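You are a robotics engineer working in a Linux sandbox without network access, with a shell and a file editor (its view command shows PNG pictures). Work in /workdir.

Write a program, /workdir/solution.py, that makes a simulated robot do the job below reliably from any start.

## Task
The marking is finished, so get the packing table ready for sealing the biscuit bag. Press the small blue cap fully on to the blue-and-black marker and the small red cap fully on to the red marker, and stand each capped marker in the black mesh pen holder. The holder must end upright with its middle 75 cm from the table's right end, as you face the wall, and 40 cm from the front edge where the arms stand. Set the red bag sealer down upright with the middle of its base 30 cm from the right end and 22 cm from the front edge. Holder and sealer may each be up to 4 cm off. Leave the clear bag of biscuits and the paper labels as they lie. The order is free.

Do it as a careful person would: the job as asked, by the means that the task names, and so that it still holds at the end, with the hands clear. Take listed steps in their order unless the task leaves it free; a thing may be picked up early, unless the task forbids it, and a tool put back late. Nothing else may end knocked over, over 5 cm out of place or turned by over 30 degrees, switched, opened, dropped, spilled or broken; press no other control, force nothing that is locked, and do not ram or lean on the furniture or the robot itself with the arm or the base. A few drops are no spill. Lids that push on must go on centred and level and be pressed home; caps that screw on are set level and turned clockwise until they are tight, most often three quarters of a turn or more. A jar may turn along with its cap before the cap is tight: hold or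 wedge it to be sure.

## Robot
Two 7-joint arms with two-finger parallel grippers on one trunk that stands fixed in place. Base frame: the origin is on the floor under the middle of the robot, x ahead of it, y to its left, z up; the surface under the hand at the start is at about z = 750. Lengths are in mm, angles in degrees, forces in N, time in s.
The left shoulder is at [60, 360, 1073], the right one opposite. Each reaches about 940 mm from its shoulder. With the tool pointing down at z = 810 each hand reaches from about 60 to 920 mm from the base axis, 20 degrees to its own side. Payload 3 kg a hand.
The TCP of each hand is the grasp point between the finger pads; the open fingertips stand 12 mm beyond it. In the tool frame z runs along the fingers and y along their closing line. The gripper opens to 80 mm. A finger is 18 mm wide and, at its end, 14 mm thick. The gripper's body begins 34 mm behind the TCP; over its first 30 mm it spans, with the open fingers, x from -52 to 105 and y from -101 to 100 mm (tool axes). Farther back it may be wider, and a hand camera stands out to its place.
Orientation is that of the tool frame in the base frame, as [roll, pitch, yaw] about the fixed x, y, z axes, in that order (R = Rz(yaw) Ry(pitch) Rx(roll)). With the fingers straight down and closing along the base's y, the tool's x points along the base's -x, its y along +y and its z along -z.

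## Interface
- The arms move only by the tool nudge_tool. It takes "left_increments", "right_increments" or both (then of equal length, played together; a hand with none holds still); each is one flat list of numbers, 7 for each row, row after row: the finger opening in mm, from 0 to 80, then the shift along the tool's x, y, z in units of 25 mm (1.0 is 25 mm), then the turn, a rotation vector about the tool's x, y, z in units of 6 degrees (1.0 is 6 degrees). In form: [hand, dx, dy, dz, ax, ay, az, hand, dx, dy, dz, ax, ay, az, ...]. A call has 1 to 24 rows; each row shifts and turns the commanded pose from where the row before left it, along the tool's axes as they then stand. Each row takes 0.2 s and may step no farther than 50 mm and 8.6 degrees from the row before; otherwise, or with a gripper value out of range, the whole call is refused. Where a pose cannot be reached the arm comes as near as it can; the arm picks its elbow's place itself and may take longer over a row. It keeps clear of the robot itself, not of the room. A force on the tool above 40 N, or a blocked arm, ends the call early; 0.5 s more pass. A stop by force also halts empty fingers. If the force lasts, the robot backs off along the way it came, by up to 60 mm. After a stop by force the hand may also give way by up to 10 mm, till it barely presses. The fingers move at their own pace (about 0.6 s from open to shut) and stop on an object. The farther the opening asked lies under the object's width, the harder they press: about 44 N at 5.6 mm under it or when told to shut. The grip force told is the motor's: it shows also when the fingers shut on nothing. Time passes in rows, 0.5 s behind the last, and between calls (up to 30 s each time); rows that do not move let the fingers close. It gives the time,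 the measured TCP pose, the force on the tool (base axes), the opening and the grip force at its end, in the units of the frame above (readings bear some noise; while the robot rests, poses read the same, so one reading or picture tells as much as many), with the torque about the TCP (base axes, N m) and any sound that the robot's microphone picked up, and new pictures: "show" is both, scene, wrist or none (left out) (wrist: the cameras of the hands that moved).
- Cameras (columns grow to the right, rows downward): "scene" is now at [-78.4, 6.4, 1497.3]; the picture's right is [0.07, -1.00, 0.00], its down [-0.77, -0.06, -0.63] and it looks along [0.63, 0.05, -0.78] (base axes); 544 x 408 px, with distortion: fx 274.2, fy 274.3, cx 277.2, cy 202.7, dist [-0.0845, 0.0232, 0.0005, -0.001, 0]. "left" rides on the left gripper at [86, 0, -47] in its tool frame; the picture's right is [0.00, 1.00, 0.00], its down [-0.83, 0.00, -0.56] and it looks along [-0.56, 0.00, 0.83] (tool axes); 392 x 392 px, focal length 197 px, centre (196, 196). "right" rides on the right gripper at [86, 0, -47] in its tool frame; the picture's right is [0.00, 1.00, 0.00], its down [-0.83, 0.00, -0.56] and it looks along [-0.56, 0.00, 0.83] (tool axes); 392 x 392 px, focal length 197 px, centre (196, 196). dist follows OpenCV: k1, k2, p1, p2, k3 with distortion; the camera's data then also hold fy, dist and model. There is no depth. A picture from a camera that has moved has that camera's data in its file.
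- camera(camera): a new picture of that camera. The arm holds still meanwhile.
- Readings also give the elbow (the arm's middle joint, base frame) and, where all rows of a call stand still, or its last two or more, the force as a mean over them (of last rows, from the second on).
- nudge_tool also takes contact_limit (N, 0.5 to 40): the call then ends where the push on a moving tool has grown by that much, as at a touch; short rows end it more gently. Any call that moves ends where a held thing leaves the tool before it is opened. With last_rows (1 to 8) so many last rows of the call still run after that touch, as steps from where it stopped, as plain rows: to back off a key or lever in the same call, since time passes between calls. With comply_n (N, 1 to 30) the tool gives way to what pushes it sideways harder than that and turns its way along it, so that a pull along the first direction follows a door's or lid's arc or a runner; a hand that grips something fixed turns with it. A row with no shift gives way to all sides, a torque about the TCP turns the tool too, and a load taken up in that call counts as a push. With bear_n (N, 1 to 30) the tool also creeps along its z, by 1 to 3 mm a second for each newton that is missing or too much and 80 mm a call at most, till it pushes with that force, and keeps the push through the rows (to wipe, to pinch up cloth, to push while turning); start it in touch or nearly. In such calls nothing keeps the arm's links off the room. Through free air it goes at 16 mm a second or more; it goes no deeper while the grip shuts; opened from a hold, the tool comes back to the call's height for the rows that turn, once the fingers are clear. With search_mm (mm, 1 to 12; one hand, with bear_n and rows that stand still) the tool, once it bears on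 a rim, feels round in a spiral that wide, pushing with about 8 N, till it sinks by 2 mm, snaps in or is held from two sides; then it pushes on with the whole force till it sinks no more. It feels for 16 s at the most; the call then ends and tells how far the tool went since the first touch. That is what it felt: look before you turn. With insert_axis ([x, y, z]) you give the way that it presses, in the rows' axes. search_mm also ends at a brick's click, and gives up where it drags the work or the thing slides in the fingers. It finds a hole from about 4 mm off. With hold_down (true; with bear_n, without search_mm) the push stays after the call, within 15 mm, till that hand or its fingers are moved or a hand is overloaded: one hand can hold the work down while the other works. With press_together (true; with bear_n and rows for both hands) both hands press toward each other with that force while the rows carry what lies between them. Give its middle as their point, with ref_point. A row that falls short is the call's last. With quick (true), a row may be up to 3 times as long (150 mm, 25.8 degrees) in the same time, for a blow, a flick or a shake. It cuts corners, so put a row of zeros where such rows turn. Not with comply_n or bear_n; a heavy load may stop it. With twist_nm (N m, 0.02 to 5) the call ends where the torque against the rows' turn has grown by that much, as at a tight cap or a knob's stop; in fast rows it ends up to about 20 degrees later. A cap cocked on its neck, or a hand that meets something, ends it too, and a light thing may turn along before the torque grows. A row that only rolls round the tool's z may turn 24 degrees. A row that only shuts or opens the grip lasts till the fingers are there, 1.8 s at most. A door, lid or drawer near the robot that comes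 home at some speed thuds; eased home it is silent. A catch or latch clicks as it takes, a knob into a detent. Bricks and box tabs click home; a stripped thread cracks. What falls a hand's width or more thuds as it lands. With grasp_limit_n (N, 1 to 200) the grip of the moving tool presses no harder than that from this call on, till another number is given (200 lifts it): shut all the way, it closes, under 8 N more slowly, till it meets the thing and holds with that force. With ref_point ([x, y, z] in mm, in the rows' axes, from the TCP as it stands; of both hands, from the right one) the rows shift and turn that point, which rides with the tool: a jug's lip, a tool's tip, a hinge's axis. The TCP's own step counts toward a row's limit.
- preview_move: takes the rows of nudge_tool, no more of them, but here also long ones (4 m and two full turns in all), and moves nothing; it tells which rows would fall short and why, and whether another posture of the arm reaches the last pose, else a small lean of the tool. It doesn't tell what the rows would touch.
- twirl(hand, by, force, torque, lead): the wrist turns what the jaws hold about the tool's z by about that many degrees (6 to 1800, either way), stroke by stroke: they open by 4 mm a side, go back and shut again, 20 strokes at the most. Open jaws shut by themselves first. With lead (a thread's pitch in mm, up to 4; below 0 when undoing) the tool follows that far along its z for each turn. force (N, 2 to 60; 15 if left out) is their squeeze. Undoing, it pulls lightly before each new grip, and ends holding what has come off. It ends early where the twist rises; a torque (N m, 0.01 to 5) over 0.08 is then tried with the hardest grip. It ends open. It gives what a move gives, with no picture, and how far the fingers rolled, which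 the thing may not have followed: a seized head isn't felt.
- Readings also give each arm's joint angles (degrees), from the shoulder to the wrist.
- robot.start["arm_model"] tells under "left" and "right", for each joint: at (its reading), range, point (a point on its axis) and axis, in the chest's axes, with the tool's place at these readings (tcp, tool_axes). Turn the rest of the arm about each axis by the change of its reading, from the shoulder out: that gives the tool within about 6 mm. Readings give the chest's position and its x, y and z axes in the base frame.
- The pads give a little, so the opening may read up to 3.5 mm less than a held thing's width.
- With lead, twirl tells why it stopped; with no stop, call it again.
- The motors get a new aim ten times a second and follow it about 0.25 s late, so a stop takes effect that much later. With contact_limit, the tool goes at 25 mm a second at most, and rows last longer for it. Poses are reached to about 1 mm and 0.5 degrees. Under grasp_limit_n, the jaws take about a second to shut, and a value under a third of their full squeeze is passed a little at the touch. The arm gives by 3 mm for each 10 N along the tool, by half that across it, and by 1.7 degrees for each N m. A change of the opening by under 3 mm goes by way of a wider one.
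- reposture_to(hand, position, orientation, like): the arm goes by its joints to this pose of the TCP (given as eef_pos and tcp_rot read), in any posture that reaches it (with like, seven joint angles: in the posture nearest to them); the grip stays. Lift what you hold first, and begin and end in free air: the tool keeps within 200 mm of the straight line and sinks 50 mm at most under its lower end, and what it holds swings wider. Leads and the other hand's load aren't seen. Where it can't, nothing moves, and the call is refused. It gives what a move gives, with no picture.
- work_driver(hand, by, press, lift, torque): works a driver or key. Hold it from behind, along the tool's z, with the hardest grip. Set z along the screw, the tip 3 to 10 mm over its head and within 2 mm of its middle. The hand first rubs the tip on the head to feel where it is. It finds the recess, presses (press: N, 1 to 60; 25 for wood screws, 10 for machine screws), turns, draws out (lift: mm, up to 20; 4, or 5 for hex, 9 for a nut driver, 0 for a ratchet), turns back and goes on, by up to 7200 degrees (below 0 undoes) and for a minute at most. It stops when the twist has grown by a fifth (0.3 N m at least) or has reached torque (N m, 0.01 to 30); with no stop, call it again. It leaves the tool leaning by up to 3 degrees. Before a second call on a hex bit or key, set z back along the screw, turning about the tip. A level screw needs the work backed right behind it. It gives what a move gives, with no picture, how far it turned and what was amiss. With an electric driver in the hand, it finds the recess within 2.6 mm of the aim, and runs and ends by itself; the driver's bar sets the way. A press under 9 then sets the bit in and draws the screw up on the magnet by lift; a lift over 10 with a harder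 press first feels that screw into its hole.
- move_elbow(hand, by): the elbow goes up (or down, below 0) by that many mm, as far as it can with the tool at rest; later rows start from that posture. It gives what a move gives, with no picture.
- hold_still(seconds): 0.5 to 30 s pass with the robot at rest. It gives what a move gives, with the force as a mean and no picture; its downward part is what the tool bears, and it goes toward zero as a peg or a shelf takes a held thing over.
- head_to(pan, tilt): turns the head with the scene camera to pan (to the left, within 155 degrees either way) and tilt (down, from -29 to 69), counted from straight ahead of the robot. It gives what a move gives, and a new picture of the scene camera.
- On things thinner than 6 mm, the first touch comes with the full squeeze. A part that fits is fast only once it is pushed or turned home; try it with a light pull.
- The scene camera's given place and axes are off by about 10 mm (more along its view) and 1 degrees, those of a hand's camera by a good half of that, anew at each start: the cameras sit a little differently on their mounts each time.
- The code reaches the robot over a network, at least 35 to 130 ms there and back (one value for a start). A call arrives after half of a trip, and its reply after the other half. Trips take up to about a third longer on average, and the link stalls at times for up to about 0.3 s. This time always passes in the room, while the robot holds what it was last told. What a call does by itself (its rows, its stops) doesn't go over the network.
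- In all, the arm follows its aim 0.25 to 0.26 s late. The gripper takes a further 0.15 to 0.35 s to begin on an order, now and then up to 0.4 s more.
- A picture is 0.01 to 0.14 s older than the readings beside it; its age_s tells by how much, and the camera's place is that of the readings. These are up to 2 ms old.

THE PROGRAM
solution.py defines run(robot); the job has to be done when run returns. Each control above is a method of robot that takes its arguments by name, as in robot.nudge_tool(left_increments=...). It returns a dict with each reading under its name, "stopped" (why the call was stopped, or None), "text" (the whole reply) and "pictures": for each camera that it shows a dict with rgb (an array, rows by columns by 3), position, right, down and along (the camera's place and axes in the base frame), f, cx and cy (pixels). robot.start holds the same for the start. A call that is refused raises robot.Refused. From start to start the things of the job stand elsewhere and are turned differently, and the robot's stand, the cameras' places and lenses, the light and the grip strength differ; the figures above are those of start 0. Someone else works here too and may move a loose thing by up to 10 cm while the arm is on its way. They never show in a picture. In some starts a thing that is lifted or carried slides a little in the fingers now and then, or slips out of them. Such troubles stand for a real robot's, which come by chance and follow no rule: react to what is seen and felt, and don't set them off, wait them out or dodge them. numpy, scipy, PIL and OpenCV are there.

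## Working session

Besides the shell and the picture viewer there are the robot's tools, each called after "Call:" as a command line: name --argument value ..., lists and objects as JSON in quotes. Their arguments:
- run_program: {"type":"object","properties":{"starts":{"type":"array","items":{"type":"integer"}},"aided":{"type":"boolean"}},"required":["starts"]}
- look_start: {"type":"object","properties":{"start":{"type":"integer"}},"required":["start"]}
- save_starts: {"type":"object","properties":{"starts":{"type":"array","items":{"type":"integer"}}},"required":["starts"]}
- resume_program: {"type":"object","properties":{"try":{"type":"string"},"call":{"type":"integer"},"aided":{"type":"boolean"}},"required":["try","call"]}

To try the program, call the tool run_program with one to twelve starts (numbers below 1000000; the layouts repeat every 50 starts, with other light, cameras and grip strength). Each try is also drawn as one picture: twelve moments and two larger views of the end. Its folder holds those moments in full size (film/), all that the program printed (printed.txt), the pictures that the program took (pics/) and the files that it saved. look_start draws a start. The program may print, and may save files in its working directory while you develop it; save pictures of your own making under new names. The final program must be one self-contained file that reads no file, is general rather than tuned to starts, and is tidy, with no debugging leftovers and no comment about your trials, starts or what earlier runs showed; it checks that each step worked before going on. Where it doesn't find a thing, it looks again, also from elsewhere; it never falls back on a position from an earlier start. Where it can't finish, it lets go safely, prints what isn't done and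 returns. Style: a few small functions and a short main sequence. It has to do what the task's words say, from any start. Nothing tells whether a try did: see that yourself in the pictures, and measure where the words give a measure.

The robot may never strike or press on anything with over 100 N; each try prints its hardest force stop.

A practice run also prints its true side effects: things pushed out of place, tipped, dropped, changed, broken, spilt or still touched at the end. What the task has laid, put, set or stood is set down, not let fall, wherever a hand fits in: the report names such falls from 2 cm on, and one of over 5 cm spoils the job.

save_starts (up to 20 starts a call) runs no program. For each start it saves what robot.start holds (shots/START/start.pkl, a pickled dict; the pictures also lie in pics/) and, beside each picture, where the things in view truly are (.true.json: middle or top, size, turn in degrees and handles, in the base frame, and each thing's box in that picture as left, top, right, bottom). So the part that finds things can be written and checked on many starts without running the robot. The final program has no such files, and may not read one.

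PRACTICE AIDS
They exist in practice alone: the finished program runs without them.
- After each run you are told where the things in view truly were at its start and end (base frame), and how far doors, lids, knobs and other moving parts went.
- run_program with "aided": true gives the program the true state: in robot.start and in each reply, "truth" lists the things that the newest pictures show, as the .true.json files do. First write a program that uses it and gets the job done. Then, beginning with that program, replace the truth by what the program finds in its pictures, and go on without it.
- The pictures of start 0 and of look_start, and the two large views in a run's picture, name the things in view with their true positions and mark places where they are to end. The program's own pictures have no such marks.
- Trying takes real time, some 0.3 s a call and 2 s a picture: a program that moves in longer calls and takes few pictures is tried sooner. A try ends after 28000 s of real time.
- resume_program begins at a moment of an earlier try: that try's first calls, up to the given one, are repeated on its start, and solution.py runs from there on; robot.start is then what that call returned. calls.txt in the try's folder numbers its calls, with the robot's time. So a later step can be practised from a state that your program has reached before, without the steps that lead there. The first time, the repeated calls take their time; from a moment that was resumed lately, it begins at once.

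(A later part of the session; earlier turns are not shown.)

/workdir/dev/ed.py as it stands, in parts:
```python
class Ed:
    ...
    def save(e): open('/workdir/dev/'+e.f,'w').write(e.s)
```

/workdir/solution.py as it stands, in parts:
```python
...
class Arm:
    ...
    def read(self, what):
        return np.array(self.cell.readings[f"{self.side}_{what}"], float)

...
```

View /workdir/tmp/ends056.png

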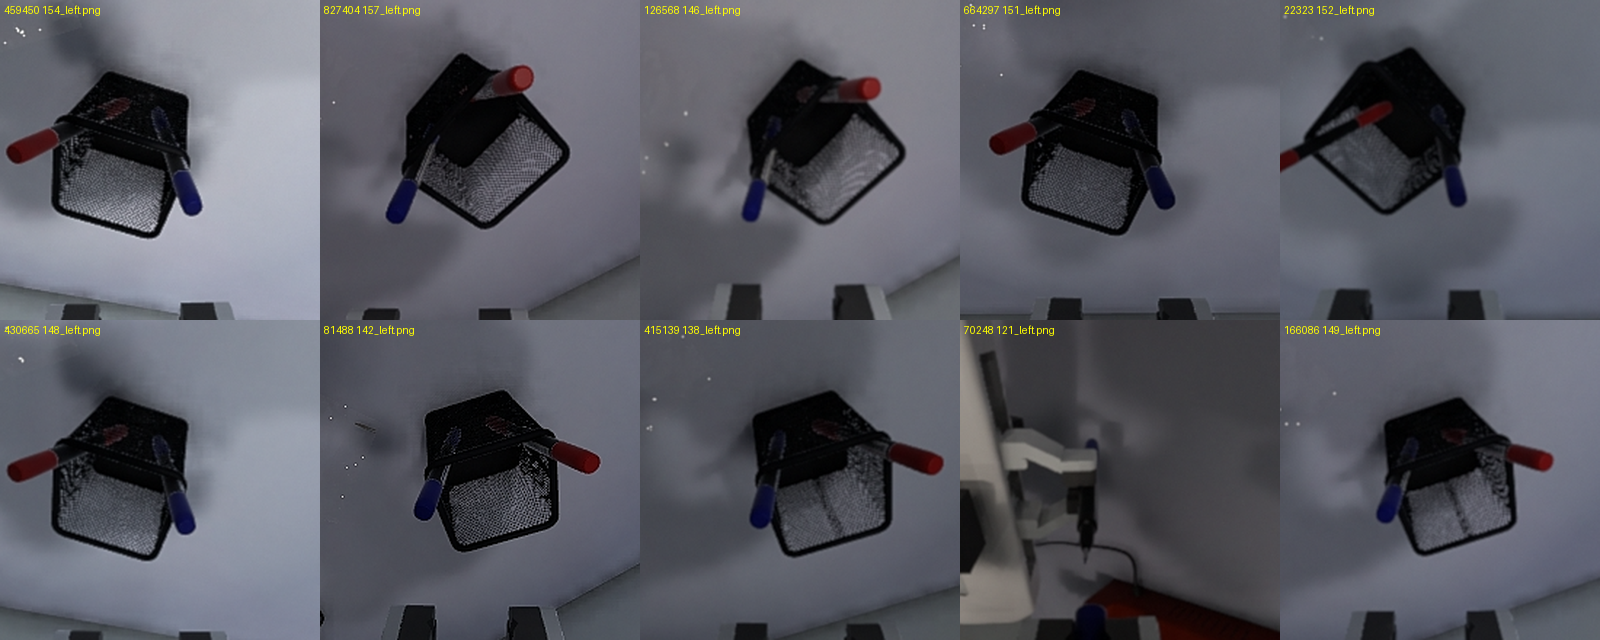

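View /workdir/tmp/s056.png

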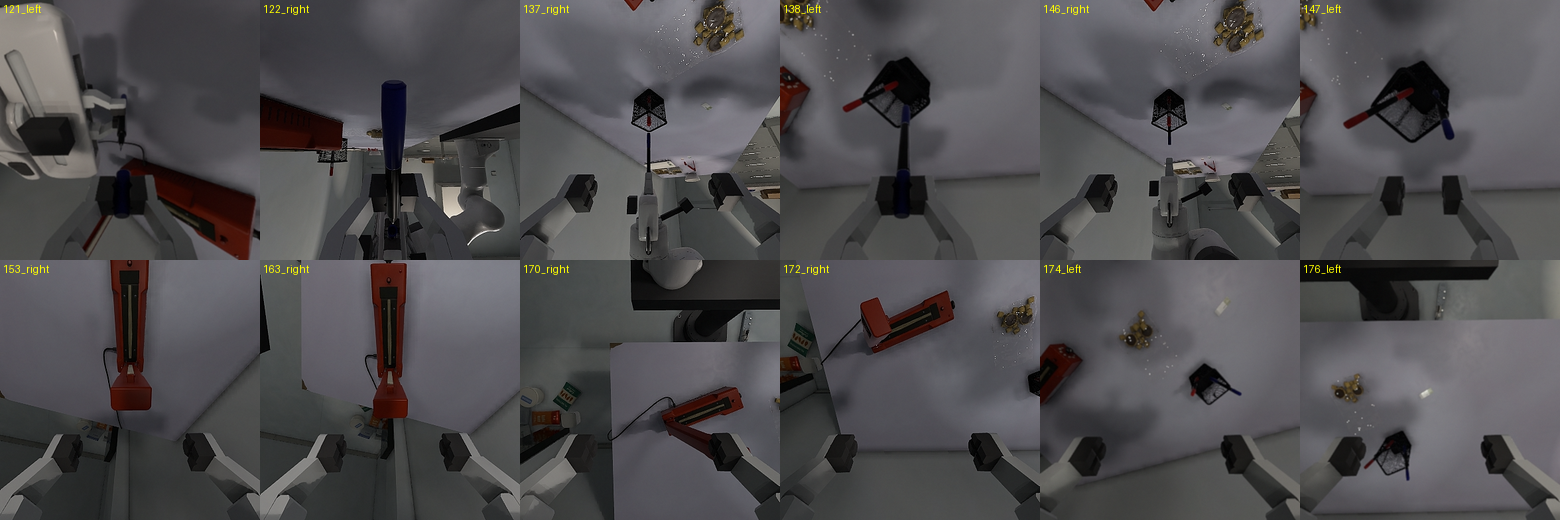

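Call:
run_program --starts '[346962,826730,802582,261956,963874,528220,100259,449679,74064,444925]'

```text
start 346962: the program ran to its end; ended at 316 s after 173 calls; force stops 0; side effects: none; picture: runs/057_start346962/film.png
truly, at the start (base frame, mm): mesh pen holder middle [730.0, 183.0, 796.0], turned 68.0 degrees; packing table top [740.0, 50.0, 750.0], turned -90.0 degrees; blue marker pen middle [455.0, 130.0, 755.0], turned -90.0 degrees; red marker pen middle [585.0, -200.0, 755.0], turned -90.0 degrees; bag sealer middle [721.0, -360.0, 789.0], turned -179.0 degrees; sticky label middle [620.0, 237.0, 752.0], turned -59.0 degrees; backing paper middle [620.0, 237.0, 750.0], turned -59.0 degrees; blue marker cap middle [650.0, 150.0, 763.0], turned -90.0 degrees; sealer arm middle [791.0, -359.0, 919.0], turned to 0.1 degrees (shut 0.0, open 70.0); sealer timer dial middle [593.0, -362.0, 780.0], turned to 77.1 degrees (shut 0.0, open 270.0); red marker cap middle [620.0, -150.0, 763.0], turned -90.0 degrees; pillow biscuit middle [590.0, 16.0, 767.0], turned 23.0 degrees; chocolate tart middle [604.0, 18.0, 756.0], turned -72.0 degrees; pillow biscuit middle [559.0, 20.0, 755.0], turned -69.0 degrees; pillow biscuit middle [577.0, 15.0, 755.0], turned 16.0 degrees; pillow biscuit middle [584.0, -6.0, 765.0], turned 32.0 degrees
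truly, at the end (base frame, mm): mesh pen holder middle [799.0, 137.0, 796.0], turned 67.0 degrees; packing table top [740.0, 50.0, 750.0], turned -90.0 degrees; blue marker pen middle [764.0, 122.0, 818.0], turned -13.0 degrees; red marker pen middle [785.0, 173.0, 818.0], turned 173.0 degrees; bag sealer middle [610.0, -314.0, 789.0], turned -179.0 degrees; sealer arm middle [680.0, -312.0, 919.0], turned to 0.2 degrees (shut 0.0, open 70.0); sealer timer dial middle [482.0, -316.0, 780.0], turned to 77.1 degrees (shut 0.0, open 270.0); sticky label middle [620.0, 237.0, 752.0], turned -59.0 degrees; red marker cap middle [778.0, 186.0, 872.0], turned -58.0 degrees; blue marker cap middle [749.0, 116.0, 872.0], turned -76.0 degrees; pillow biscuit middle [594.0, -56.0, 755.0], turned -102.0 degrees; chocolate tart middle [610.0, -32.0, 766.0], turned -33.0 degrees; pillow biscuit middle [559.0, 20.0, 755.0], turned -69.0 degrees; pillow biscuit middle [590.0, 16.0, 767.0], turned 23.0 degrees; pillow biscuit middle [634.0, -20.0, 755.0], turned -60.0 degrees
truly, parts that move: sealer arm turns from 0 (shut) to 70 (open) degrees: 0.1 at the start, -0 to 0.2 on the way, 0.2 at the end; sealer timer dial turns from 0 (shut) to 270 (open) degrees: 77.1 at the start, 77.1 to 77.1 on the way, 77.1 at the end; sealer switch pin slides from 0 (shut) to 5 (open) mm: -0 at the start, -0 to -0 on the way, -0 at the end
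The table is ready.

start 826730: the program ran to its end; ended at 278 s after 138 calls; force stops 0; side effects: none; picture: runs/057_start826730/film.png
truly, at the start (base frame, mm): mesh pen holder middle [658.0, 365.0, 796.0], turned -55.0 degrees; packing table top [690.0, 100.0, 750.0], turned -90.0 degrees; blue marker pen middle [405.0, 180.0, 755.0], turned -90.0 degrees; red marker pen middle [535.0, -150.0, 755.0], turned -90.0 degrees; bag sealer middle [672.0, -227.0, 789.0], turned -100.0 degrees; sealer arm middle [684.0, -158.0, 919.0], turned to 0.1 degrees (shut 0.0, open 70.0); blue marker cap middle [600.0, 200.0, 763.0], turned -90.0 degrees; sticky label middle [570.0, 287.0, 752.0], turned -59.0 degrees; red marker cap middle [570.0, -100.0, 763.0], turned -90.0 degrees; pillow biscuit middle [540.0, 66.0, 767.0], turned 23.0 degrees; chocolate tart middle [554.0, 68.0, 756.0], turned -72.0 degrees; pillow biscuit middle [509.0, 71.0, 755.0], turned -69.0 degrees; pillow biscuit middle [527.0, 65.0, 755.0], turned 16.0 degrees; pillow biscuit middle [534.0, 44.0, 765.0], turned 32.0 degrees; sealer timer dial middle [651.0, -353.0, 780.0], turned to 77.1 degrees (shut 0.0, open 270.0); pillow biscuit middle [587.0, 54.0, 755.0], turned -52.0 degrees
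truly, at the end (base frame, mm): mesh pen holder middle [750.0, 182.0, 796.0], turned -54.0 degrees; packing table top [690.0, 100.0, 750.0], turned -90.0 degrees; blue marker pen middle [712.0, 188.0, 818.0], turned 147.0 degrees; red marker pen middle [756.0, 220.0, 818.0], turned -7.0 degrees; bag sealer middle [569.0, -278.0, 789.0], turned -100.0 degrees; sealer arm middle [581.0, -208.0, 920.0], turned to 0.0 degrees (shut 0.0, open 70.0); blue marker cap middle [696.0, 191.0, 871.0], turned -103.0 degrees; sticky label middle [570.0, 287.0, 752.0], turned -59.0 degrees; red marker cap middle [758.0, 234.0, 872.0], turned -58.0 degrees; sealer timer dial middle [547.0, -404.0, 780.0], turned to 77.1 degrees (shut 0.0, open 270.0); pillow biscuit middle [540.0, 66.0, 767.0], turned 23.0 degrees; pillow biscuit middle [509.0, 71.0, 755.0], turned -69.0 degrees; pillow biscuit middle [527.0, 65.0, 755.0], turned 16.0 degrees; chocolate tart middle [554.0, 68.0, 756.0], turned -72.0 degrees; pillow biscuit middle [534.0, 44.0, 765.0], turned 32.0 degrees; pillow biscuit middle [554.0, 40.0, 755.0], turned 20.0 degrees
truly, parts that move: sealer arm turns from 0 (shut) to 70 (open) degrees: 0.1 at the start, -0 to 0.1 on the way, 0 at the end; sealer timer dial turns from 0 (shut) to 270 (open) degrees: 77.1 at the start, 77.1 to 77.1 on the way, 77.1 at the end; sealer switch pin slides from 0 (shut) to 5 (open) mm: -0 at the start, -0 to -0 on the way, -0 at the end
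The table is ready.

start 802582: the program ran to its end; ended at 285 s after 144 calls; force stops 0; side effects: none; picture: runs/057_start802582/film.png
truly, at the start (base frame, mm): mesh pen holder middle [649.0, 287.0, 796.0], turned -151.0 degrees; packing table top [640.0, 50.0, 750.0], turned -90.0 degrees; blue marker pen middle [355.0, 130.0, 755.0], turned -90.0 degrees; red marker pen middle [485.0, -200.0, 755.0], turned -90.0 degrees; bag sealer middle [630.0, -314.0, 789.0], turned 174.0 degrees; sealer arm middle [700.0, -321.0, 919.0], turned to 0.1 degrees (shut 0.0, open 70.0); blue marker cap middle [550.0, 150.0, 763.0], turned -90.0 degrees; sticky label middle [520.0, 237.0, 752.0], turned -59.0 degrees; backing paper middle [520.0, 237.0, 750.0], turned -59.0 degrees; sealer timer dial middle [503.0, -302.0, 780.0], turned to 77.1 degrees (shut 0.0, open 270.0); red marker cap middle [520.0, -150.0, 763.0], turned -90.0 degrees; pillow biscuit middle [490.0, 16.0, 767.0], turned 23.0 degrees; biscuit bag middle [557.0, 1.0, 755.0]; chocolate tart middle [504.0, 18.0, 756.0], turned -72.0 degrees; pillow biscuit middle [537.0, 4.0, 755.0], turned -52.0 degrees; pillow biscuit middle [522.0, -5.0, 755.0], turned -2.0 degrees
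truly, at the end (base frame, mm): mesh pen holder middle [698.0, 138.0, 796.0], turned -150.0 degrees; packing table top [640.0, 50.0, 750.0], turned -90.0 degrees; blue marker pen middle [660.0, 148.0, 818.0], turned 142.0 degrees; red marker pen middle [708.0, 175.0, 818.0], turned -16.0 degrees; bag sealer middle [514.0, -312.0, 789.0], turned 175.0 degrees; sealer arm middle [581.0, -318.0, 918.0], turned to 2.2 degrees (shut 0.0, open 70.0); blue marker cap middle [646.0, 153.0, 872.0], turned -114.0 degrees; red marker cap middle [712.0, 190.0, 872.0], turned -68.0 degrees; sticky label middle [520.0, 237.0, 752.0], turned -59.0 degrees; sealer timer dial middle [387.0, -300.0, 780.0], turned to 77.1 degrees (shut 0.0, open 270.0); pillow biscuit middle [490.0, 16.0, 767.0], turned 23.0 degrees; pillow biscuit middle [459.0, 21.0, 755.0], turned -69.0 degrees; chocolate tart middle [504.0, 18.0, 756.0], turned -72.0 degrees; pillow biscuit middle [477.0, 15.0, 755.0], turned 16.0 degrees; pillow biscuit middle [484.0, -6.0, 765.0], turned 32.0 degrees; chocolate tart middle [510.0, -32.0, 766.0], turned -33.0 degrees
truly, parts that move: sealer arm turns from 0 (shut) to 70 (open) degrees: 0.1 at the start, -0 to 2.2 on the way, 2.2 at the end; sealer timer dial turns from 0 (shut) to 270 (open) degrees: 77.1 at the start, 77.1 to 77.1 on the way, 77.1 at the end; sealer switch pin slides from 0 (shut) to 5 (open) mm: -0 at the start, -0 to -0 on the way, -0 at the end
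The table is ready.

start 261956: the program ran to its end; ended at 295 s after 155 calls; force stops 0; side effects: none; picture: runs/057_start261956/film.png
truly, at the start (base frame, mm): mesh pen holder middle [608.0, 336.0, 796.0], turned -108.0 degrees; packing table top [640.0, 50.0, 750.0], turned -90.0 degrees; blue marker pen middle [355.0, 130.0, 755.0], turned -90.0 degrees; red marker pen middle [485.0, -200.0, 755.0], turned -90.0 degrees; bag sealer middle [729.0, -262.0, 789.0], turned -30.0 degrees; sealer arm middle [668.0, -227.0, 919.0], turned to 0.1 degrees (shut 0.0, open 70.0); sticky label middle [520.0, 237.0, 752.0], turned -59.0 degrees; backing paper middle [520.0, 237.0, 750.0], turned -59.0 degrees; blue marker cap middle [550.0, 150.0, 763.0], turned -90.0 degrees; pillow biscuit middle [490.0, 16.0, 767.0], turned 23.0 degrees; pillow biscuit middle [459.0, 21.0, 755.0], turned -69.0 degrees; chocolate tart middle [504.0, 18.0, 756.0], turned -72.0 degrees; red marker cap middle [520.0, -150.0, 763.0], turned -90.0 degrees; pillow biscuit middle [477.0, 15.0, 755.0], turned 16.0 degrees; pillow biscuit middle [484.0, -6.0, 765.0], turned 32.0 degrees; pillow biscuit middle [482.0, 0.0, 755.0], turned 27.0 degrees
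truly, at the end (base frame, mm): mesh pen holder middle [693.0, 134.0, 796.0], turned -109.0 degrees; packing table top [640.0, 50.0, 750.0], turned -90.0 degrees; blue marker pen middle [658.0, 116.0, 818.0], turned 148.0 degrees; red marker pen middle [677.0, 169.0, 818.0], turned 3.0 degrees; bag sealer middle [516.0, -319.0, 789.0], turned -31.0 degrees; sealer arm middle [456.0, -283.0, 920.0], turned to -0.0 degrees (shut 0.0, open 70.0); red marker cap middle [669.0, 183.0, 871.0], turned -45.0 degrees; sticky label middle [520.0, 237.0, 752.0], turned -59.0 degrees; sealer timer dial middle [626.0, -384.0, 780.0], turned to 77.1 degrees (shut 0.0, open 270.0); pillow biscuit middle [490.0, 16.0, 767.0], turned 23.0 degrees; pillow biscuit middle [459.0, 21.0, 755.0], turned -69.0 degrees; chocolate tart middle [504.0, 18.0, 756.0], turned -72.0 degrees; pillow biscuit middle [477.0, 15.0, 755.0], turned 16.0 degrees; pillow biscuit middle [484.0, -6.0, 765.0], turned 32.0 degrees; pillow biscuit middle [482.0, 0.0, 755.0], turned 27.0 degrees
truly, parts that move: sealer arm turns from 0 (shut) to 70 (open) degrees: 0.1 at the start, -0 to 0.1 on the way, -0 at the end; sealer timer dial turns from 0 (shut) to 270 (open) degrees: 77.1 at the start, 77.1 to 77.1 on the way, 77.1 at the end
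The table is ready.

start 963874: the program ran to its end; ended at 286 s after 148 calls; force stops 0; side effects: none; picture: runs/057_start963874/film.png
truly, at the start (base frame, mm): mesh pen holder middle [641.0, 243.0, 796.0], turned 148.0 degrees; packing table top [640.0, 100.0, 750.0], turned -90.0 degrees; blue marker pen middle [355.0, 180.0, 755.0], turned -90.0 degrees; red marker pen middle [485.0, -150.0, 755.0], turned -90.0 degrees; bag sealer middle [727.0, -267.0, 789.0], turned -70.0 degrees; sealer arm middle [702.0, -201.0, 920.0], turned to 0.0 degrees (shut 0.0, open 70.0); sticky label middle [520.0, 287.0, 752.0], turned -59.0 degrees; blue marker cap middle [550.0, 200.0, 763.0], turned -90.0 degrees; backing paper middle [520.0, 287.0, 750.0], turned -59.0 degrees; red marker cap middle [520.0, -100.0, 763.0], turned -90.0 degrees; chocolate tart middle [510.0, 18.0, 766.0], turned -33.0 degrees; pillow biscuit middle [494.0, -6.0, 755.0], turned -102.0 degrees; pillow biscuit middle [490.0, 66.0, 767.0], turned 23.0 degrees; pillow biscuit middle [499.0, 14.0, 755.0], turned -68.0 degrees; pillow biscuit middle [534.0, 30.0, 755.0], turned -60.0 degrees; chocolate tart middle [504.0, 68.0, 756.0], turned -72.0 degrees
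truly, at the end (base frame, mm): mesh pen holder middle [700.0, 181.0, 796.0], turned 148.0 degrees; packing table top [640.0, 100.0, 750.0], turned -90.0 degrees; blue marker pen middle [691.0, 219.0, 818.0], turned 161.0 degrees; red marker pen middle [663.0, 173.0, 818.0], turned -21.0 degrees; bag sealer middle [523.0, -279.0, 789.0], turned -70.0 degrees; sealer arm middle [499.0, -213.0, 920.0], turned to -0.0 degrees (shut 0.0, open 70.0); red marker cap middle [647.0, 169.0, 871.0], turned -68.0 degrees; blue marker cap middle [688.0, 233.0, 872.0], turned -83.0 degrees; sticky label middle [520.0, 287.0, 752.0], turned -59.0 degrees; sealer timer dial middle [568.0, -399.0, 780.0], turned to 77.1 degrees (shut 0.0, open 270.0); pillow biscuit middle [490.0, 66.0, 767.0], turned 23.0 degrees; pillow biscuit middle [459.0, 71.0, 755.0], turned -69.0 degrees; chocolate tart middle [504.0, 68.0, 756.0], turned -72.0 degrees; pillow biscuit middle [477.0, 65.0, 755.0], turned 16.0 degrees; pillow biscuit middle [484.0, 44.0, 765.0], turned 32.0 degrees; pillow biscuit middle [482.0, 50.0, 755.0], turned 27.0 degrees
truly, parts that move: sealer arm turns from 0 (shut) to 70 (open) degrees: 0 at the start, 0 to 0.1 on the way, -0 at the end; sealer timer dial turns from 0 (shut) to 270 (open) degrees: 77.1 at the start, 77.1 to 77.1 on the way, 77.1 at the end
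The table is ready.

start 528220: the program ran to its end; ended at 295 s after 168 calls; force stops 0; side effects: none; picture: runs/057_start528220/film.png
truly, at the start (base frame, mm): mesh pen holder middle [661.0, 281.0, 796.0], turned 75.0 degrees; packing table top [690.0, 50.0, 750.0], turned -90.0 degrees; blue marker pen middle [405.0, 130.0, 755.0], turned -90.0 degrees; red marker pen middle [535.0, -200.0, 755.0], turned -90.0 degrees; bag sealer middle [730.0, -278.0, 789.0], turned -56.0 degrees; sealer arm middle [691.0, -220.0, 920.0], turned to 0.1 degrees (shut 0.0, open 70.0); red marker cap middle [570.0, -150.0, 763.0], turned -90.0 degrees; pillow biscuit middle [544.0, -56.0, 755.0], turned -102.0 degrees; chocolate tart middle [560.0, -32.0, 766.0], turned -33.0 degrees; sticky label middle [570.0, 237.0, 752.0], turned -59.0 degrees; backing paper middle [570.0, 237.0, 750.0], turned -59.0 degrees; pillow biscuit middle [569.0, -39.0, 755.0], turned -11.0 degrees; pillow biscuit middle [549.0, -36.0, 755.0], turned -68.0 degrees; pillow biscuit middle [584.0, -20.0, 755.0], turned -60.0 degrees; blue marker cap middle [600.0, 150.0, 763.0], turned -90.0 degrees; pillow biscuit middle [534.0, -6.0, 765.0], turned 32.0 degrees
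truly, at the end (base frame, mm): mesh pen holder middle [750.0, 133.0, 796.0], turned 74.0 degrees; packing table top [690.0, 50.0, 750.0], turned -90.0 degrees; blue marker pen middle [717.0, 115.0, 818.0], turned 151.0 degrees; red marker pen middle [732.0, 166.0, 818.0], turned -25.0 degrees; bag sealer middle [570.0, -314.0, 789.0], turned -57.0 degrees; sealer arm middle [532.0, -256.0, 920.0], turned to -0.0 degrees (shut 0.0, open 70.0); red marker cap middle [724.0, 180.0, 871.0], turned -82.0 degrees; sticky label middle [570.0, 237.0, 752.0], turned -59.0 degrees; blue marker cap middle [704.0, 106.0, 872.0], turned -99.0 degrees; pillow biscuit middle [544.0, -56.0, 755.0], turned -102.0 degrees; pillow biscuit middle [540.0, 16.0, 767.0], turned 23.0 degrees; chocolate tart middle [560.0, -32.0, 766.0], turned -33.0 degrees; pillow biscuit middle [509.0, 21.0, 755.0], turned -69.0 degrees; pillow biscuit middle [527.0, 15.0, 755.0], turned 16.0 degrees; chocolate tart middle [554.0, 18.0, 756.0], turned -72.0 degrees
truly, parts that move: sealer arm turns from 0 (shut) to 70 (open) degrees: 0.1 at the start, -0 to 0.1 on the way, -0 at the end; sealer timer dial turns from 0 (shut) to 270 (open) degrees: 77.1 at the start, 77.1 to 77.1 on the way, 77.1 at the end
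The table is ready.

start 100259: the program ran to its end; ended at 286 s after 152 calls; force stops 0; side effects: none; picture: runs/057_start100259/film.png
truly, at the start (base frame, mm): mesh pen holder middle [670.0, 146.0, 796.0], turned 164.0 degrees; packing table top [690.0, 50.0, 750.0], turned -90.0 degrees; blue marker pen middle [405.0, 130.0, 755.0], turned -90.0 degrees; red marker pen middle [535.0, -200.0, 755.0], turned -90.0 degrees; bag sealer middle [657.0, -326.0, 789.0], turned 160.0 degrees; sealer arm middle [723.0, -351.0, 919.0], turned to 0.1 degrees (shut 0.0, open 70.0); blue marker cap middle [600.0, 150.0, 763.0], turned -90.0 degrees; sealer timer dial middle [537.0, -281.0, 780.0], turned to 77.1 degrees (shut 0.0, open 270.0); sticky label middle [570.0, 237.0, 752.0], turned -59.0 degrees; pillow biscuit middle [540.0, 16.0, 767.0], turned 23.0 degrees; red marker cap middle [570.0, -150.0, 763.0], turned -90.0 degrees; pillow biscuit middle [509.0, 21.0, 755.0], turned -69.0 degrees; pillow biscuit middle [527.0, 15.0, 755.0], turned 16.0 degrees; pillow biscuit middle [534.0, -6.0, 765.0], turned 32.0 degrees; chocolate tart middle [554.0, 18.0, 756.0], turned -72.0 degrees; pillow biscuit middle [532.0, 0.0, 755.0], turned 27.0 degrees
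truly, at the end (base frame, mm): mesh pen holder middle [749.0, 137.0, 796.0], turned 165.0 degrees; packing table top [690.0, 50.0, 750.0], turned -90.0 degrees; blue marker pen middle [729.0, 171.0, 818.0], turned 178.0 degrees; red marker pen middle [715.0, 118.0, 818.0], turned -33.0 degrees; bag sealer middle [568.0, -314.0, 789.0], turned 160.0 degrees; sealer arm middle [634.0, -339.0, 920.0], turned to -0.0 degrees (shut 0.0, open 70.0); blue marker cap middle [722.0, 184.0, 872.0], turned -69.0 degrees; sticky label middle [570.0, 237.0, 752.0], turned -59.0 degrees; sealer timer dial middle [448.0, -269.0, 780.0], turned to 77.1 degrees (shut 0.0, open 270.0); pillow biscuit middle [540.0, 16.0, 767.0], turned 23.0 degrees; pillow biscuit middle [544.0, -56.0, 755.0], turned -102.0 degrees; chocolate tart middle [560.0, -32.0, 766.0], turned -33.0 degrees; pillow biscuit middle [509.0, 21.0, 755.0], turned -69.0 degrees; pillow biscuit middle [527.0, 15.0, 755.0], turned 16.0 degrees; chocolate tart middle [554.0, 18.0, 756.0], turned -72.0 degrees
truly, parts that move: sealer arm turns from 0 (shut) to 70 (open) degrees: 0.1 at the start, -0 to 0.2 on the way, -0 at the end; sealer timer dial turns from 0 (shut) to 270 (open) degrees: 77.1 at the start, 77.1 to 77.1 on the way, 77.1 at the end; sealer switch pin slides from 0 (shut) to 5 (open) mm: -0 at the start, -0 to -0 on the way, -0 at the end
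The table is ready.

start 449679: the program ran to its end; ended at 289 s after 145 calls; force stops 0; side effects: none; picture: runs/057_start449679/film.png
truly, at the start (base frame, mm): mesh pen holder middle [704.0, 276.0, 796.0], turned 8.0 degrees; packing table top [740.0, 50.0, 750.0], turned -90.0 degrees; blue marker pen middle [455.0, 130.0, 755.0], turned -90.0 degrees; red marker pen middle [585.0, -200.0, 755.0], turned -90.0 degrees; bag sealer middle [735.0, -214.0, 789.0], turned -108.0 degrees; sealer arm middle [756.0, -147.0, 919.0], turned to 0.1 degrees (shut 0.0, open 70.0); sticky label middle [620.0, 237.0, 752.0], turned -59.0 degrees; blue marker cap middle [650.0, 150.0, 763.0], turned -90.0 degrees; red marker cap middle [620.0, -150.0, 763.0], turned -90.0 degrees; sealer timer dial middle [696.0, -336.0, 780.0], turned to 77.1 degrees (shut 0.0, open 270.0); pillow biscuit middle [594.0, -56.0, 755.0], turned -102.0 degrees; chocolate tart middle [610.0, -32.0, 766.0], turned -33.0 degrees; pillow biscuit middle [590.0, 16.0, 767.0], turned 23.0 degrees; pillow biscuit middle [559.0, 20.0, 755.0], turned -69.0 degrees; pillow biscuit middle [577.0, 15.0, 755.0], turned 16.0 degrees; chocolate tart middle [604.0, 18.0, 756.0], turned -72.0 degrees
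truly, at the end (base frame, mm): mesh pen holder middle [797.0, 135.0, 796.0], turned 8.0 degrees; packing table top [740.0, 50.0, 750.0], turned -90.0 degrees; blue marker pen middle [774.0, 105.0, 818.0], turned 171.0 degrees; red marker pen middle [766.0, 158.0, 818.0], turned -4.0 degrees; bag sealer middle [610.0, -327.0, 789.0], turned -108.0 degrees; sealer arm middle [632.0, -260.0, 920.0], turned to -0.0 degrees (shut 0.0, open 70.0); sticky label middle [620.0, 237.0, 752.0], turned -59.0 degrees; red marker cap middle [754.0, 167.0, 872.0], turned -58.0 degrees; sealer timer dial middle [571.0, -449.0, 780.0], turned to 77.1 degrees (shut 0.0, open 270.0); blue marker cap middle [764.0, 92.0, 871.0], turned -76.0 degrees; pillow biscuit middle [594.0, -56.0, 755.0], turned -102.0 degrees; chocolate tart middle [610.0, -32.0, 766.0], turned -33.0 degrees; pillow biscuit middle [559.0, 20.0, 755.0], turned -69.0 degrees; pillow biscuit middle [590.0, 16.0, 767.0], turned 23.0 degrees; pillow biscuit middle [634.0, -20.0, 755.0], turned -60.0 degrees
truly, parts that move: sealer arm turns from 0 (shut) to 70 (open) degrees: 0.1 at the start, -0 to 0.1 on the way, -0 at the end; sealer timer dial turns from 0 (shut) to 270 (open) degrees: 77.1 at the start, 77.1 to 77.1 on the way, 77.1 at the end; sealer switch pin slides from 0 (shut) to 5 (open) mm: -0 at the start, -0 to -0 on the way, -0 at the end
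The table is ready.

start 74064: the program ran to its end; ended at 272 s after 142 calls; force stops 0; side effects: none; picture: runs/057_start74064/film.png
truly, at the start (base frame, mm): mesh pen holder middle [654.0, 328.0, 796.0], turned -92.0 degrees; packing table top [690.0, 50.0, 750.0], turned -90.0 degrees; blue marker pen middle [405.0, 130.0, 755.0], turned -90.0 degrees; red marker pen middle [535.0, -200.0, 755.0], turned -90.0 degrees; bag sealer middle [743.0, -309.0, 789.0], turned -43.0 degrees; sealer arm middle [692.0, -261.0, 919.0], turned to 0.1 degrees (shut 0.0, open 70.0); red marker cap middle [570.0, -150.0, 763.0], turned -90.0 degrees; sticky label middle [570.0, 237.0, 752.0], turned -59.0 degrees; chocolate tart middle [560.0, -32.0, 766.0], turned -33.0 degrees; pillow biscuit middle [544.0, -56.0, 755.0], turned -102.0 degrees; blue marker cap middle [600.0, 150.0, 763.0], turned -90.0 degrees; pillow biscuit middle [549.0, -36.0, 755.0], turned -68.0 degrees; pillow biscuit middle [584.0, -20.0, 755.0], turned -60.0 degrees; pillow biscuit middle [534.0, -6.0, 765.0], turned 32.0 degrees; biscuit bag middle [607.0, 1.0, 755.0]; pillow biscuit middle [572.0, -5.0, 755.0], turned -2.0 degrees
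truly, at the end (base frame, mm): mesh pen holder middle [747.0, 129.0, 796.0], turned -93.0 degrees; packing table top [690.0, 50.0, 750.0], turned -90.0 degrees; blue marker pen middle [718.0, 103.0, 818.0], turned 157.0 degrees; red marker pen middle [721.0, 157.0, 818.0], turned -15.0 degrees; bag sealer middle [577.0, -325.0, 791.0], turned -44.0 degrees; sealer arm middle [524.0, -275.0, 920.0], turned to -0.0 degrees (shut 0.0, open 70.0); red marker cap middle [711.0, 169.0, 872.0], turned -69.0 degrees; sticky label middle [570.0, 237.0, 752.0], turned -59.0 degrees; blue marker cap middle [707.0, 93.0, 872.0], turned -86.0 degrees; pillow biscuit middle [544.0, -56.0, 755.0], turned -102.0 degrees; chocolate tart middle [560.0, -32.0, 766.0], turned -33.0 degrees; pillow biscuit middle [540.0, 16.0, 767.0], turned 23.0 degrees; pillow biscuit middle [509.0, 21.0, 755.0], turned -69.0 degrees; pillow biscuit middle [527.0, 15.0, 755.0], turned 16.0 degrees; chocolate tart middle [554.0, 18.0, 756.0], turned -72.0 degrees; pillow biscuit middle [584.0, -20.0, 755.0], turned -60.0 degrees
truly, parts that move: sealer arm turns from 0 (shut) to 70 (open) degrees: 0.1 at the start, -0 to 0.1 on the way, -0 at the end
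The table is ready.

start 444925: the program ran to its end; ended at 276 s after 137 calls; force stops 0; side effects: none; picture: runs/057_start444925/film.png
truly, at the start (base frame, mm): mesh pen holder middle [602.0, 327.0, 796.0], turned -33.0 degrees; packing table top [640.0, 50.0, 750.0], turned -90.0 degrees; blue marker pen middle [355.0, 130.0, 755.0], turned -90.0 degrees; red marker pen middle [485.0, -200.0, 755.0], turned -90.0 degrees; bag sealer middle [670.0, -323.0, 789.0], turned -92.0 degrees; sealer arm middle [672.0, -253.0, 920.0], turned to -0.0 degrees (shut 0.0, open 70.0); red marker cap middle [520.0, -150.0, 763.0], turned -90.0 degrees; pillow biscuit middle [494.0, -56.0, 755.0], turned -102.0 degrees; chocolate tart middle [510.0, -32.0, 766.0], turned -33.0 degrees; pillow biscuit middle [499.0, -36.0, 755.0], turned -68.0 degrees; sticky label middle [520.0, 237.0, 752.0], turned -59.0 degrees; pillow biscuit middle [534.0, -20.0, 755.0], turned -60.0 degrees; pillow biscuit middle [484.0, -6.0, 765.0], turned 32.0 degrees; blue marker cap middle [550.0, 150.0, 763.0], turned -90.0 degrees; pillow biscuit middle [484.0, -17.0, 755.0], turned -3.0 degrees; pillow biscuit middle [504.0, -10.0, 755.0], turned 20.0 degrees
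truly, at the end (base frame, mm): mesh pen holder middle [696.0, 134.0, 796.0], turned -33.0 degrees; packing table top [640.0, 50.0, 750.0], turned -90.0 degrees; blue marker pen middle [689.0, 172.0, 818.0], turned 167.0 degrees; red marker pen middle [659.0, 126.0, 818.0], turned -18.0 degrees; bag sealer middle [517.0, -328.0, 789.0], turned -92.0 degrees; sealer arm middle [519.0, -257.0, 920.0], turned to 0.0 degrees (shut 0.0, open 70.0); blue marker cap middle [685.0, 186.0, 872.0], turned -84.0 degrees; sticky label middle [520.0, 237.0, 752.0], turned -59.0 degrees; sealer timer dial middle [513.0, -456.0, 780.0], turned to 77.1 degrees (shut 0.0, open 270.0); pillow biscuit middle [490.0, 16.0, 767.0], turned 23.0 degrees; pillow biscuit middle [459.0, 21.0, 755.0], turned -69.0 degrees; chocolate tart middle [504.0, 18.0, 756.0], turned -72.0 degrees; pillow biscuit middle [477.0, 15.0, 755.0], turned 16.0 degrees; pillow biscuit middle [484.0, -6.0, 765.0], turned 32.0 degrees; chocolate tart middle [510.0, -32.0, 766.0], turned -33.0 degrees; pillow biscuit middle [494.0, -56.0, 755.0], turned -102.0 degrees
truly, parts that move: sealer arm turns from 0 (shut) to 70 (open) degrees: -0 at the start, -0 to -0 on the way, 0 at the end; sealer timer dial turns from 0 (shut) to 270 (open) degrees: 77.1 at the start, 77.1 to 77.1 on the way, 77.1 at the end
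The table is ready.
```

```bash
cd /workdir && python - <<'E'
import numpy as np, glob, os
from PIL import Image, ImageDraw
R={346962:((740,50),(799,137),(610,-314),((764,122,818),(749,116,872)),((785,173,818),(778,186,872))),
826730:((690,100),(750,182),(569,-278),((712,188,818),(696,191,871)),((756,220,818),(758,234,872))),
802582:((640,50),(698,138),(514,-312),((660,148,818),(646,153,872)),((708,175,818),(712,190,872))),
261956:((640,50),(693,134),(516,-319),None,((677,169,818),(669,183,871))),
963874:((640,100),(700,181),(523,-279),((691,219,818),(688,233,872)),((663,173,818),(647,169,871))),
528220:((690,50),(750,133),(570,-314),((717,115,818),(704,106,872)),((732,166,818),(724,180,871))),
100259:((690,50),(749,137),(568,-314),((729,171,818),(722,184,872)),None),
449679:((740,50),(797,135),(610,-327),((774,105,818),(764,92,871)),((766,158,818),(754,167,872))),
74064:((690,50),(747,129),(577,-325),((718,103,818),(707,93,872)),((721,157,818),(711,169,872))),
444925:((640,50),(696,134),(517,-328),((689,172,818),(685,186,872)),None)}
n=np.linalg.norm
im=Image.new('RGB',(5*320,2*320))
for i,(s,(t,h,se,b,r)) in enumerate(R.items()):
    calls=open(f'runs/057_start{s}/calls.txt').read()
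    print(s,'holder off %.0f'%n(np.subtract(h,t)-(60,80)),'sealer off %.0f'%n(np.subtract(se,t)-(-120,-370)),'cap to pen middle',[None if p is None else float(round(n(np.subtract(*p)),1)) for p in (b,r)],'pictures',calls.count('camera'))
    f=sorted(glob.glob(f'runs/057_start{s}/pics/*_left.png'))[-3]
    c=Image.open(f).convert('RGB').crop((76,50,326,300)).resize((320,320),Image.LANCZOS)
    ImageDraw.Draw(c).text((4,4),f'{s} {os.path.basename(f)}',fill=(255,255,0))
    im.paste(c,(320*(i%5),320*(i//5)))
im.save('tmp/ends057.png')
E
for d in runs/056_*; do echo -n "$(grep -c camera $d/calls.txt) "; done; echo
cmp solution.py runs/057_start444925/solution.py && cmp solution.py tmp/solution_clean_056.py && echo "final file = tested file"; grep -nE "open\(|pickle|truth|DBG|\.dbg|print\(" solution.py
```

```text
346962 holder off 7 sealer off 12 cap to pen middle [56.4, 56.0] pictures 33
826730 holder off 2 sealer off 8 cap to pen middle [55.4, 55.8] pictures 30
802582 holder off 8 sealer off 10 cap to pen middle [56.0, 56.2] pictures 30
261956 holder off 8 sealer off 4 cap to pen middle [None, 55.4] pictures 30
963874 holder off 1 sealer off 9 cap to pen middle [55.9, 55.5] pictures 30
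528220 holder off 3 sealer off 6 cap to pen middle [56.3, 55.4] pictures 33
100259 holder off 7 sealer off 6 cap to pen middle [56.0, None] pictures 30
449679 holder off 6 sealer off 12 cap to pen middle [55.5, 56.0] pictures 30
74064 holder off 3 sealer off 9 cap to pen middle [56.0, 56.2] pictures 30
444925 holder off 6 sealer off 9 cap to pen middle [55.9, None] pictures 30
30 30 30 30 30 30 30 30 30 30 
final file = tested file
1360:            print(f"Looking again: {setback}.")
1366:    print(f"Not done: {left_over}." if left_over else "The table is ready.")
```

View /workdir/tmp/ends057.png

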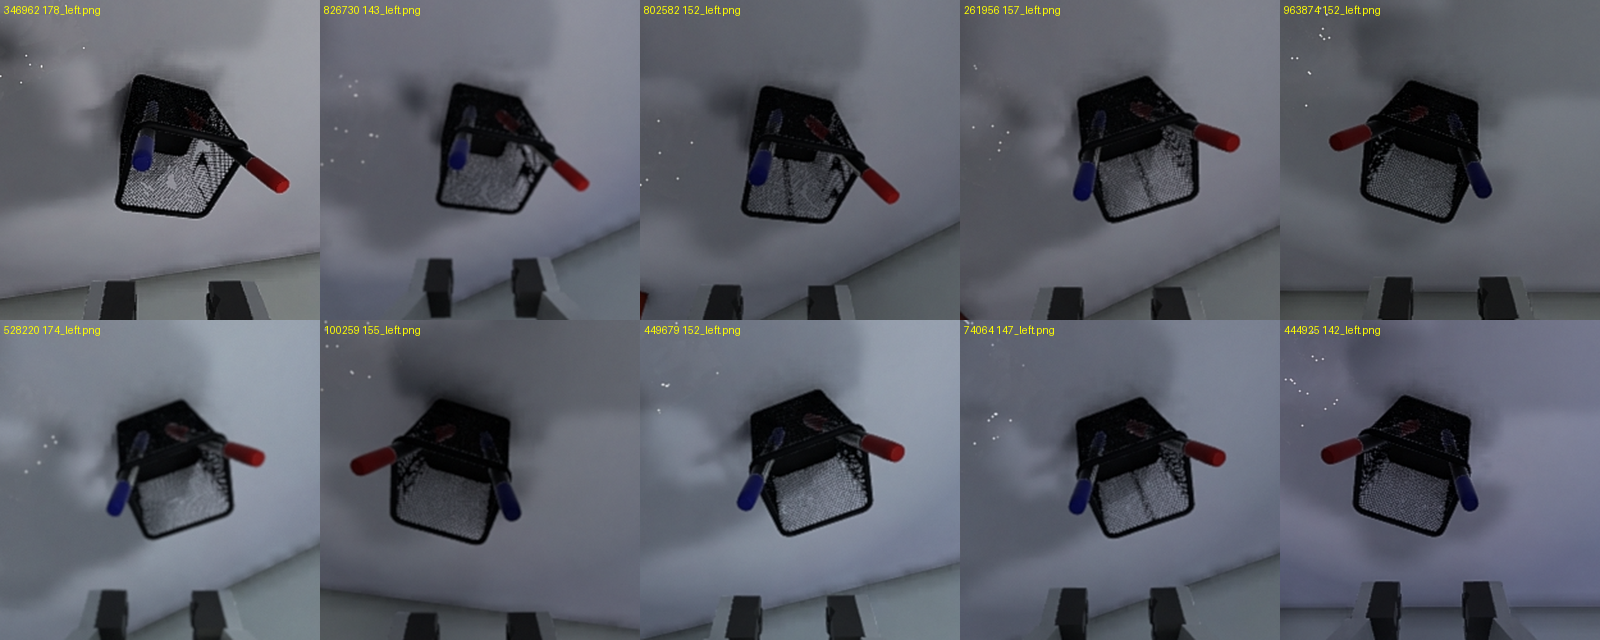

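```bash
cd /workdir && python - <<'E'
import glob
from PIL import Image
fs=sorted(glob.glob('runs/057_start74064/pics/*_right.png'))[-3:]
im=Image.new('RGB',(3*520,520))
for i,f in enumerate(fs): im.paste(Image.open(f).convert('RGB').resize((520,520),Image.LANCZOS),(520*i,0))
im.save('tmp/s74064.png')
E
```

```text
(no output)
```

View /workdir/tmp/s74064.png

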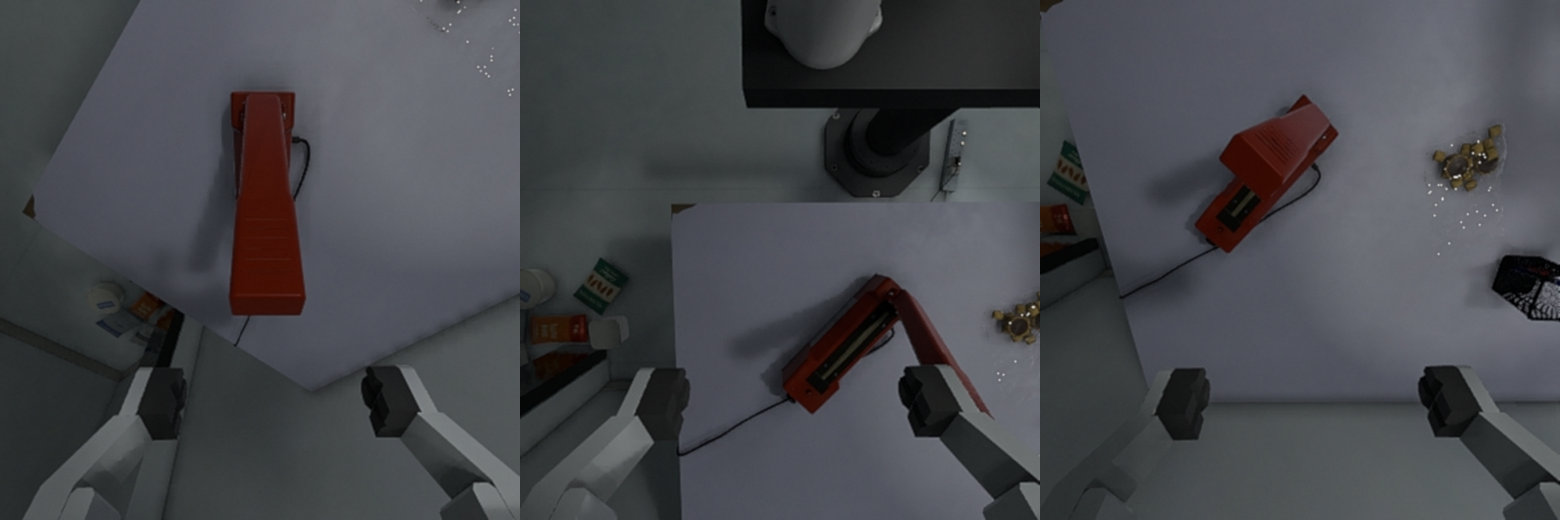

